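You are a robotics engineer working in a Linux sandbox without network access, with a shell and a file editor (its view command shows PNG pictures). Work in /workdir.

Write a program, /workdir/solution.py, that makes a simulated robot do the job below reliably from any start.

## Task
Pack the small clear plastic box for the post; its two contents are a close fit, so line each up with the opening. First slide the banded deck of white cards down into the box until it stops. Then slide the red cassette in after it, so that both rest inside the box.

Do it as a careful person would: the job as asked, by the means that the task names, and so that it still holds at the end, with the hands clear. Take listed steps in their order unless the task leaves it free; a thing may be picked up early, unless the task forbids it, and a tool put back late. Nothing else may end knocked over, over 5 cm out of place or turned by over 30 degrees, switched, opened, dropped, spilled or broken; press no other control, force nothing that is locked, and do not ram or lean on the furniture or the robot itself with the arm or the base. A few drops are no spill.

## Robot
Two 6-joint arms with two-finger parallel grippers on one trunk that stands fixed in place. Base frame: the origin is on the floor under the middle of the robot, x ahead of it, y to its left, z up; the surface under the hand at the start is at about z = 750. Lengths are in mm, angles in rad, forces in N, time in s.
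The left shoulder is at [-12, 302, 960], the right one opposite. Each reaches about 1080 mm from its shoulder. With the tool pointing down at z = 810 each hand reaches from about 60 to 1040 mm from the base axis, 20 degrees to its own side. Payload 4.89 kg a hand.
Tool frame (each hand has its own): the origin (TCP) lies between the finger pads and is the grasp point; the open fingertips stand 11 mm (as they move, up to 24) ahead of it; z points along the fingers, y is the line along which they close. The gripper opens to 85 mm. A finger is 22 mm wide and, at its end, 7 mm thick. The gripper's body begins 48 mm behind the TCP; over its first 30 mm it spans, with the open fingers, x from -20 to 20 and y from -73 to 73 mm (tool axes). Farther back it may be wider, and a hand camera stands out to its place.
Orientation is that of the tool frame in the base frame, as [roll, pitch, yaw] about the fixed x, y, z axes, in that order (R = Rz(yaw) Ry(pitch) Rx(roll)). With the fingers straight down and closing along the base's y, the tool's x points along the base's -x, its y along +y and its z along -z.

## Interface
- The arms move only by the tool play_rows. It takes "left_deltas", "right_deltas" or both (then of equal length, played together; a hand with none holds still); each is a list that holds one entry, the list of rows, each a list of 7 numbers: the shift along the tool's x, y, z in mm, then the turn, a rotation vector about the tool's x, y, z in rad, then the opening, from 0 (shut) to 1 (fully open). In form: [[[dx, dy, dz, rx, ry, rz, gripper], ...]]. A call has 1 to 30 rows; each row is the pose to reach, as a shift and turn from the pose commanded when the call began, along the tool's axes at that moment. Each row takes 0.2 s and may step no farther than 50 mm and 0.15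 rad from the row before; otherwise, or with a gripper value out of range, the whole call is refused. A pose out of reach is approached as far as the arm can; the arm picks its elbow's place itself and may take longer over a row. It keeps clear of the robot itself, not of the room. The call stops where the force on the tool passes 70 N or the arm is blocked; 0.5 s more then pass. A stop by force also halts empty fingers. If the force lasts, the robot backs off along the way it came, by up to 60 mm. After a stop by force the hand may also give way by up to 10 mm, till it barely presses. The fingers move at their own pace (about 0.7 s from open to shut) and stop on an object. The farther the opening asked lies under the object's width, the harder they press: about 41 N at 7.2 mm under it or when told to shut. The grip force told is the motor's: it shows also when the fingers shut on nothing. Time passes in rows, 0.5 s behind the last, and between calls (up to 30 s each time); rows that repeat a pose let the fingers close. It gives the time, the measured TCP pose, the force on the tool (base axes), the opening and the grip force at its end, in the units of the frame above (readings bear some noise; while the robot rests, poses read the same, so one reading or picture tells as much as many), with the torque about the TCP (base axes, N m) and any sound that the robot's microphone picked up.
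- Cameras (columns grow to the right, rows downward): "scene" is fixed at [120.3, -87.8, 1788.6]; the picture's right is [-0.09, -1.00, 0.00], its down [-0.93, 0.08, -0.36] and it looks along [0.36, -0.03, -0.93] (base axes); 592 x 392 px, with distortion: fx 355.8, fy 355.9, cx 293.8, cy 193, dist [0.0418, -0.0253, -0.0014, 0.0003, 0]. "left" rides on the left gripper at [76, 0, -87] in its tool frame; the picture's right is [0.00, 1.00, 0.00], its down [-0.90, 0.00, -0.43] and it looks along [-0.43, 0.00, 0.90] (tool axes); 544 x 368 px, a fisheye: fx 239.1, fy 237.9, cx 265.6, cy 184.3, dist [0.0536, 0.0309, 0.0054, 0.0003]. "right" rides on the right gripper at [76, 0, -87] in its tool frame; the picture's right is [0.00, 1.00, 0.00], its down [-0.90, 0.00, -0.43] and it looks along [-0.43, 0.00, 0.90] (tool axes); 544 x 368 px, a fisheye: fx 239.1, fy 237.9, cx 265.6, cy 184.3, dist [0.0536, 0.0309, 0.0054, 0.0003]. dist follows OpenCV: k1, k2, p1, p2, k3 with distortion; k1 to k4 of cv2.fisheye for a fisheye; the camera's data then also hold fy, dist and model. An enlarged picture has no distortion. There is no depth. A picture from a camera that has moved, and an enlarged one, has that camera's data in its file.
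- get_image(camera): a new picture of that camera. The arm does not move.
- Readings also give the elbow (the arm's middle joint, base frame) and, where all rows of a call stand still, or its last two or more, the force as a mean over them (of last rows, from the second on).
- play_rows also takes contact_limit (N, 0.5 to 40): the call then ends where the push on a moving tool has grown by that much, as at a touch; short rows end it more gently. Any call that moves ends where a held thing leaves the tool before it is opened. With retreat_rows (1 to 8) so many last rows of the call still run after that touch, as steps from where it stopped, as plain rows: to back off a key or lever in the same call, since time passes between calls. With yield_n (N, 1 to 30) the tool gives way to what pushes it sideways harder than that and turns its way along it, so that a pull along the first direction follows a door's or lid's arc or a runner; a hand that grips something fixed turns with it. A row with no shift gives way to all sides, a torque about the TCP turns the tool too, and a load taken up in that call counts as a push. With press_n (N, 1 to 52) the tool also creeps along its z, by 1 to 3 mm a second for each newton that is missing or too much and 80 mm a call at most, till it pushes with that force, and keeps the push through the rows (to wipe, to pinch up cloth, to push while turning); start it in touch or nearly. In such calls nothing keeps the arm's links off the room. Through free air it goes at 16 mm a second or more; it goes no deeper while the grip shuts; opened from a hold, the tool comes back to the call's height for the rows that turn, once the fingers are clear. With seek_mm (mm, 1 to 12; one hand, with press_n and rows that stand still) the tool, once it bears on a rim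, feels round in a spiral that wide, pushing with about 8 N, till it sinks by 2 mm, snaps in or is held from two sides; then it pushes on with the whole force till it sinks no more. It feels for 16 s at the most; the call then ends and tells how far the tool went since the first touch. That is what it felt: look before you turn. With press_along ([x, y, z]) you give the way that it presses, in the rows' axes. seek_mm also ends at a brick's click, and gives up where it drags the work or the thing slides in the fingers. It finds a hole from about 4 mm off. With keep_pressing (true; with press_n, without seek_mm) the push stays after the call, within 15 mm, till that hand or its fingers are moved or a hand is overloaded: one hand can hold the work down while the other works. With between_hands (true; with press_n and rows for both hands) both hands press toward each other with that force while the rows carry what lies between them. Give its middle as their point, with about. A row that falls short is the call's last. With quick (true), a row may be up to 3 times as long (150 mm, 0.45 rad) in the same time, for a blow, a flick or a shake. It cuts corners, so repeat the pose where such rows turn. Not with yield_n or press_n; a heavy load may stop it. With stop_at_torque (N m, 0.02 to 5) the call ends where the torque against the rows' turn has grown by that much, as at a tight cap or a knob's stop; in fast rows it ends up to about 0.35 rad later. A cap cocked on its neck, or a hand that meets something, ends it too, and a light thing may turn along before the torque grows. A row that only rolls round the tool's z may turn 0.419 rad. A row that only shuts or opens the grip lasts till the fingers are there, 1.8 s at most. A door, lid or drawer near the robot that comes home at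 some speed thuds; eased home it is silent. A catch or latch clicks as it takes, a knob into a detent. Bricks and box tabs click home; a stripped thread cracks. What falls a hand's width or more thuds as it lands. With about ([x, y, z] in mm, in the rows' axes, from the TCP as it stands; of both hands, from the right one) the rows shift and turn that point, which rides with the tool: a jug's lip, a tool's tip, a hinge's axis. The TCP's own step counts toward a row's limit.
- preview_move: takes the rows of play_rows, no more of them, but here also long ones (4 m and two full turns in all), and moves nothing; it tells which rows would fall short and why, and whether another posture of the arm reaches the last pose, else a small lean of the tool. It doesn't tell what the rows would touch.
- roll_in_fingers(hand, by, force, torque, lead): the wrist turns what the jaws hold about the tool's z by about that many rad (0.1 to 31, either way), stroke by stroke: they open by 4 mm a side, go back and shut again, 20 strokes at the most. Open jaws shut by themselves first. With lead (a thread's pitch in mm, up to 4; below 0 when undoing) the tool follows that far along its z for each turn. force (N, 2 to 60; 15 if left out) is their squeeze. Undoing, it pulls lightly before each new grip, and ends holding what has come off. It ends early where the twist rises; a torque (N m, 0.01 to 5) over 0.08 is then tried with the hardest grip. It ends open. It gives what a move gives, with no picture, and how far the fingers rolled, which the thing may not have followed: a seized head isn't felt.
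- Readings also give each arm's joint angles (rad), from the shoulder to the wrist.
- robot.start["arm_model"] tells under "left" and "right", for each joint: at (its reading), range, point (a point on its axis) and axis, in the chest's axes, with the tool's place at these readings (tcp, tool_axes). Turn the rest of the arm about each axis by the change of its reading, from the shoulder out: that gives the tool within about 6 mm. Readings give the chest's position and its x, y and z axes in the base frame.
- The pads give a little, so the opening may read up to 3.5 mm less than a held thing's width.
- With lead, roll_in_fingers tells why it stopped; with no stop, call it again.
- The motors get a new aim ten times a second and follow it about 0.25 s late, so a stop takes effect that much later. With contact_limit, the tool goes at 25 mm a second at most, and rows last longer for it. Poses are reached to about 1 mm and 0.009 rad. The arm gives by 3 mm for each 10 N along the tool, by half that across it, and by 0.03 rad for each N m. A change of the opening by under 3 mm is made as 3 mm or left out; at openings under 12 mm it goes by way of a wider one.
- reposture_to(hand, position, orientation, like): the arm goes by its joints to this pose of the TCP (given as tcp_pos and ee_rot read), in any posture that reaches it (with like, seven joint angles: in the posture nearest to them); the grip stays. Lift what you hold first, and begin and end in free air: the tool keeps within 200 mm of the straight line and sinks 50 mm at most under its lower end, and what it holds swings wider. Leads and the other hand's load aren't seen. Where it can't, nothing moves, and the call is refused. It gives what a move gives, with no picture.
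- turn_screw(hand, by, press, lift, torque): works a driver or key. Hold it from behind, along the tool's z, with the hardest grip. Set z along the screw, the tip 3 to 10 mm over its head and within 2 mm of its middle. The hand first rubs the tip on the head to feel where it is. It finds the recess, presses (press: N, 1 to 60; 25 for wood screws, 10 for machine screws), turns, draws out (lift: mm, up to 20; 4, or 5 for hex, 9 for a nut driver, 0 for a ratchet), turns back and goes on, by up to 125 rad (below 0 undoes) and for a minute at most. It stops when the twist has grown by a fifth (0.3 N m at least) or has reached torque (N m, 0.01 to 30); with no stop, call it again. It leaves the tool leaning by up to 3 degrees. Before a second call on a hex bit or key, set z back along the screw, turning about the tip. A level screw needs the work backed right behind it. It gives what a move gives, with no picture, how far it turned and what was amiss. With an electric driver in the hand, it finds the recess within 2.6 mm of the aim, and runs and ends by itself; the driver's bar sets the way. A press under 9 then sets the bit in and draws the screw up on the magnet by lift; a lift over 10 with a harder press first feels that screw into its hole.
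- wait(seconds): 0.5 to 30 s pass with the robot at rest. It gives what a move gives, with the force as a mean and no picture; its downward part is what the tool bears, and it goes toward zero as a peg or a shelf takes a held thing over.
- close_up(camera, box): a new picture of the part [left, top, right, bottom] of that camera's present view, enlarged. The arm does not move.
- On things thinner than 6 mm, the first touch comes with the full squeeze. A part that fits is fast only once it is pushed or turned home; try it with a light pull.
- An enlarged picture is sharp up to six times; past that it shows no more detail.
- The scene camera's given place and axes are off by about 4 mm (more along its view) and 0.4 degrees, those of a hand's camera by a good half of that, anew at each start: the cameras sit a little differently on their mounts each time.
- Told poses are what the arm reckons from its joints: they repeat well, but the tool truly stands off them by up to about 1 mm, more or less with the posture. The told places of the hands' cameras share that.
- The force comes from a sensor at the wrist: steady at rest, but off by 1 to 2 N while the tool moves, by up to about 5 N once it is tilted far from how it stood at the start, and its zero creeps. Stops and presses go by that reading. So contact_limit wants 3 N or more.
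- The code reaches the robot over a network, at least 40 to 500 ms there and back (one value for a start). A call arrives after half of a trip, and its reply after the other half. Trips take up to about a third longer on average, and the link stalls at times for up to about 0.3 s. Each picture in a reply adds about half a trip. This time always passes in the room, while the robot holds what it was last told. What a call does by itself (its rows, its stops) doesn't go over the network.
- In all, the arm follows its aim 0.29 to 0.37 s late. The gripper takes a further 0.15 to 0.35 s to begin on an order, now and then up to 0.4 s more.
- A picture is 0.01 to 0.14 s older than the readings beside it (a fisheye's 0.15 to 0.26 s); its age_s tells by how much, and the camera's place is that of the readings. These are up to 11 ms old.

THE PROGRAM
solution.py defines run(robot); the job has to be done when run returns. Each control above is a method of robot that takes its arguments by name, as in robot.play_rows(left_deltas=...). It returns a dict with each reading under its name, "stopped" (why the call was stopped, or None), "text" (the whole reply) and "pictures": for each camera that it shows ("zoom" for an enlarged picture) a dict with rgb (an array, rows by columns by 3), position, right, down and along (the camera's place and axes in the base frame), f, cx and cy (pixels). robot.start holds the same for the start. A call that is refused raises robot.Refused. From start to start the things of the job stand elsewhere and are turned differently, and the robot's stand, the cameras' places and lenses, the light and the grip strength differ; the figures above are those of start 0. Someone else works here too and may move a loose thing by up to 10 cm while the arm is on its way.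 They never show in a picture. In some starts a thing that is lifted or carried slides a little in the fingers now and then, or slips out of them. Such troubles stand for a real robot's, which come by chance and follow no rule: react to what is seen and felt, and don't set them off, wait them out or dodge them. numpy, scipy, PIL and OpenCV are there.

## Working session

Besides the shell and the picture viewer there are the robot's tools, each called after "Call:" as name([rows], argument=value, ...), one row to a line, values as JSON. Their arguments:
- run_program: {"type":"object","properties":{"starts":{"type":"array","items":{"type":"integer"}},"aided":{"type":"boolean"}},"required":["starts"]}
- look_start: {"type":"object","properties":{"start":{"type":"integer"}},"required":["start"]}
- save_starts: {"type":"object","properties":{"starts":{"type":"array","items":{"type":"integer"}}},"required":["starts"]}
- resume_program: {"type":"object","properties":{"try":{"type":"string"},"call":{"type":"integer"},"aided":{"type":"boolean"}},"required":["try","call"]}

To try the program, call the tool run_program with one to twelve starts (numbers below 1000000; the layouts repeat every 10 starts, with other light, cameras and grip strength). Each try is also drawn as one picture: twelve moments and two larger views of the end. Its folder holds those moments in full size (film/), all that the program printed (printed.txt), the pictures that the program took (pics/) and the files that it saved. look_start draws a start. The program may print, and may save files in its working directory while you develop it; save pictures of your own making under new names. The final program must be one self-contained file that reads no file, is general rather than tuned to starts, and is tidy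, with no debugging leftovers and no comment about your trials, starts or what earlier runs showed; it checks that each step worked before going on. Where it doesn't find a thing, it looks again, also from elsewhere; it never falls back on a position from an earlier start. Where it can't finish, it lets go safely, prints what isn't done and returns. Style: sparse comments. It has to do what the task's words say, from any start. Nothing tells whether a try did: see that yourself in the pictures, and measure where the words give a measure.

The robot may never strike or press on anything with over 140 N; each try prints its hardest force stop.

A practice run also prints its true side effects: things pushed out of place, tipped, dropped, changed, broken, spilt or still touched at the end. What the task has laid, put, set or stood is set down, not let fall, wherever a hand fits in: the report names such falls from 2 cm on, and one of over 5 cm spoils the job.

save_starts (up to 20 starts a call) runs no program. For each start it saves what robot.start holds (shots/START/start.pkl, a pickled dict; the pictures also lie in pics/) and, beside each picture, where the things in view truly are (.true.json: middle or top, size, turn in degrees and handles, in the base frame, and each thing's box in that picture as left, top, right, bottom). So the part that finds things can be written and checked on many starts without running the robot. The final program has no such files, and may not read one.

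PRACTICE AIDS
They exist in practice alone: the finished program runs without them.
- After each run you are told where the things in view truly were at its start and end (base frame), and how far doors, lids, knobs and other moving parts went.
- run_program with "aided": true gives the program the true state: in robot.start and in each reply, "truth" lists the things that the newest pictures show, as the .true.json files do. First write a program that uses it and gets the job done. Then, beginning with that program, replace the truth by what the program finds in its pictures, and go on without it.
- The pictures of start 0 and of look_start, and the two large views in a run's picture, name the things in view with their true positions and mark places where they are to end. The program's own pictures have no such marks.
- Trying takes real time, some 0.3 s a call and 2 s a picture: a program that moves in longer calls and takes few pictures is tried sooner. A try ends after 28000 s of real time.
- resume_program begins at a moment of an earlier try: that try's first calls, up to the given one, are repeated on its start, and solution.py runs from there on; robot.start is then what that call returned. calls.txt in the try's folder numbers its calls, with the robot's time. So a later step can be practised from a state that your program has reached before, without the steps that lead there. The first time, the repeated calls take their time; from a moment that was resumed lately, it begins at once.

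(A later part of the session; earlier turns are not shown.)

View /workdir/runs/021_start201/film.png

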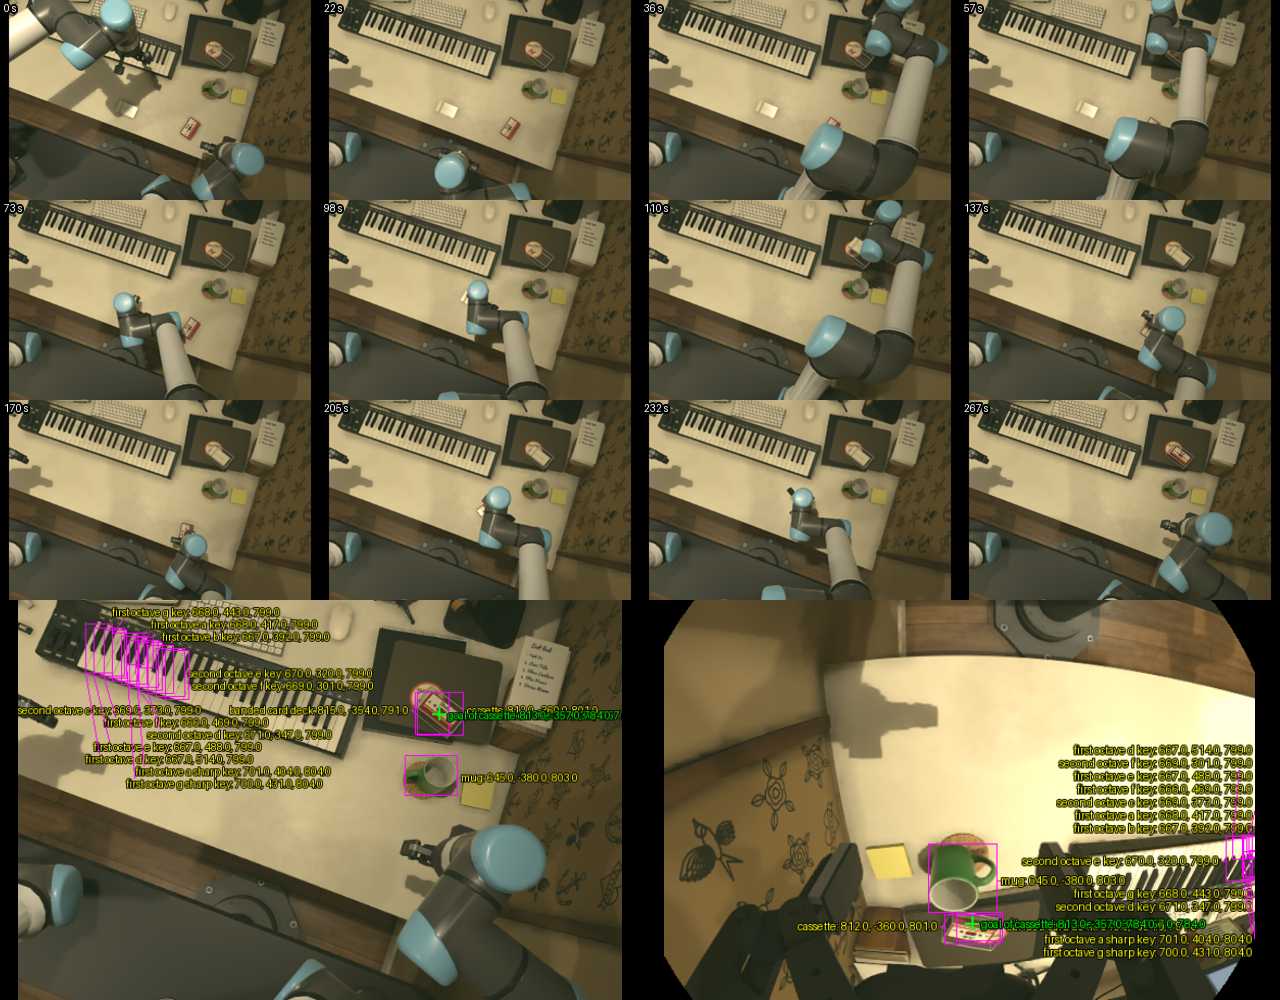

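View /workdir/runs/021_start205/film.png

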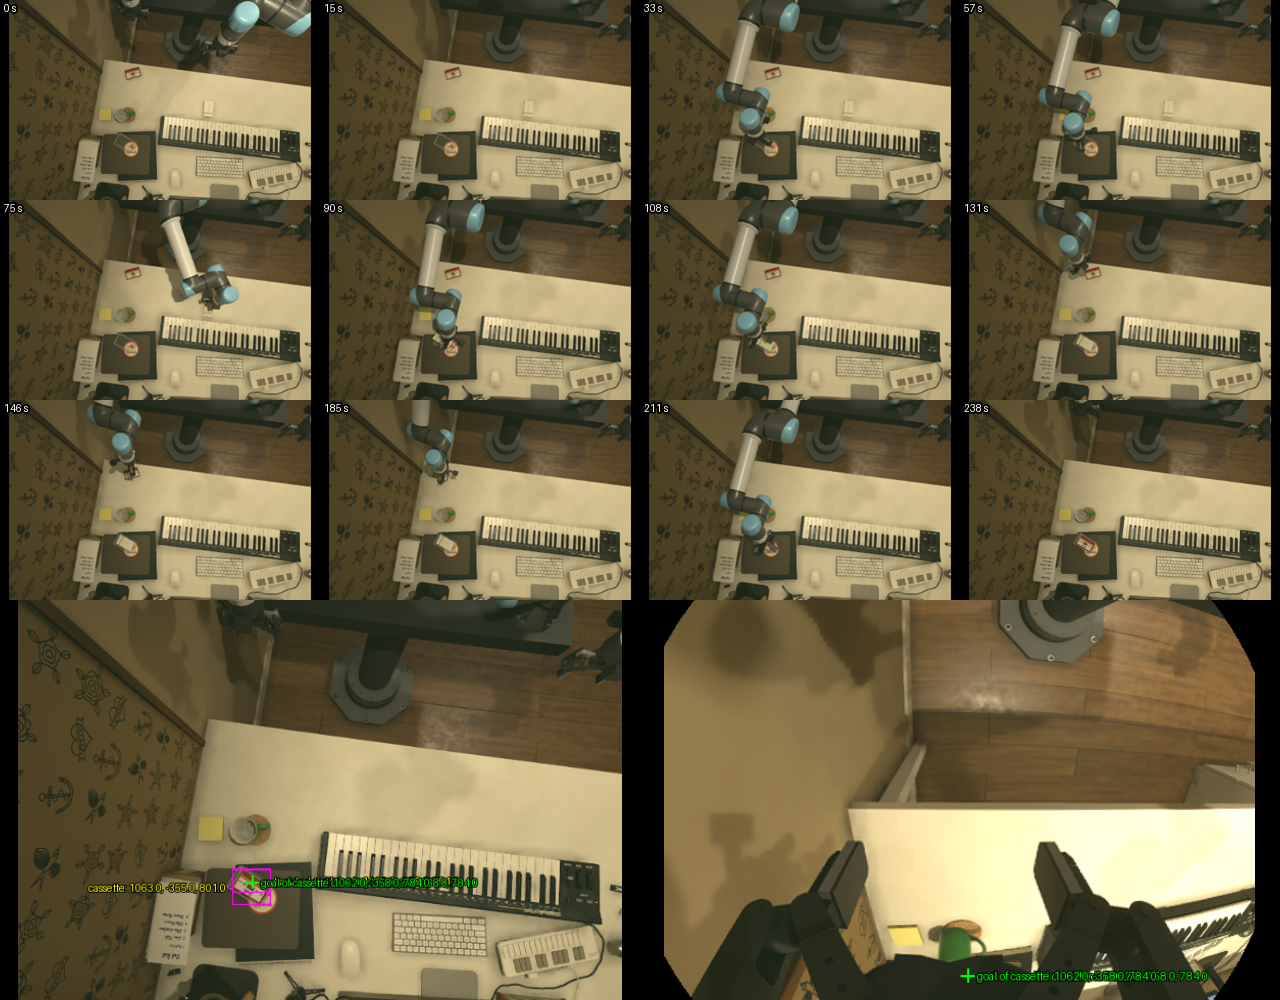

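```bash
cd /workdir && md5sum solution.py && ls runs/021_start201 && cut -c1-220 runs/021_start201/calls.txt | sed -n 35,125p; for s in 200 201 202 203 204 205 206 207 208 209 215 312; do echo "$s: $(grep -c slipped runs/021_start$s/printed.txt) slips"; done
```

```text
5ca240c7536459d386b1372069321513  solution.py
calls.txt
film
film.png
pics
printed.txt
solution.py
35 74.8 s play_rows
36 77.2 s play_rows
37 79.9 s play_rows
38 81.3 s play_rows
39 81.5 s close_up
40 84.7 s play_rows
41 86.5 s play_rows
42 86.6 s close_up
43 91.0 s play_rows
44 91.2 s close_up
45 97.6 s play_rows
46 97.8 s close_up
47 99.1 s play_rows
48 101.5 s play_rows
49 103.8 s play_rows
50 105.2 s play_rows
51 105.5 s close_up
52 110.1 s play_rows
53 110.3 s close_up
54 112.5 s play_rows
55 119.4 s play_rows
56 121.0 s play_rows
57 121.2 s close_up
58 123.3 s play_rows
59 124.9 s play_rows
60 127.1 s play_rows
61 127.3 s close_up
62 131.6 s play_rows
63 131.8 s close_up
64 136.5 s play_rows
65 136.7 s close_up
66 141.0 s play_rows
67 141.1 s close_up
68 147.7 s play_rows
69 147.9 s close_up
70 149.2 s play_rows
71 151.6 s play_rows
72 153.7 s play_rows
73 155.1 s play_rows
74 155.3 s close_up
75 157.3 s play_rows
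76 159.2 s play_rows
77 159.4 s close_up
78 163.7 s play_rows
79 163.9 s close_up
80 169.9 s play_rows
81 170.1 s close_up
82 171.4 s play_rows
83 173.8 s play_rows
84 175.8 s play_rows
85 177.3 s play_rows
86 177.4 s close_up
87 179.6 s play_rows
88 181.5 s play_rows
89 181.7 s close_up
90 186.0 s play_rows
91 186.2 s close_up
92 192.8 s play_rows
93 193.0 s close_up
94 194.3 s play_rows
95 196.8 s play_rows
96 199.0 s play_rows
97 200.4 s play_rows
98 200.6 s close_up
99 204.7 s play_rows
100 206.6 s play_rows
101 206.7 s close_up
102 211.1 s play_rows
103 211.3 s close_up
104 218.9 s play_rows
105 224.1 s play_rows
106 224.2 s close_up
107 225.6 s play_rows
108 228.1 s play_rows
109 230.1 s play_rows
110 231.5 s play_rows
111 231.7 s close_up
112 238.4 s play_rows
113 241.9 s play_rows
114 242.0 s close_up
115 243.8 s play_rows
116 250.7 s play_rows
117 250.8 s close_up
118 252.9 s play_rows
119 254.6 s play_rows
120 256.4 s play_rows
121 256.6 s close_up
122 260.9 s play_rows
123 261.0 s close_up
124 267.1 s play_rows
200: 0 slips
201: 4 slips
202: 1 slips
203: 1 slips
204: 0 slips
205: 2 slips
206: 1 slips
207: 0 slips
208: 2 slips
209: 0 slips
215: 0 slips
312: 0 slips
```

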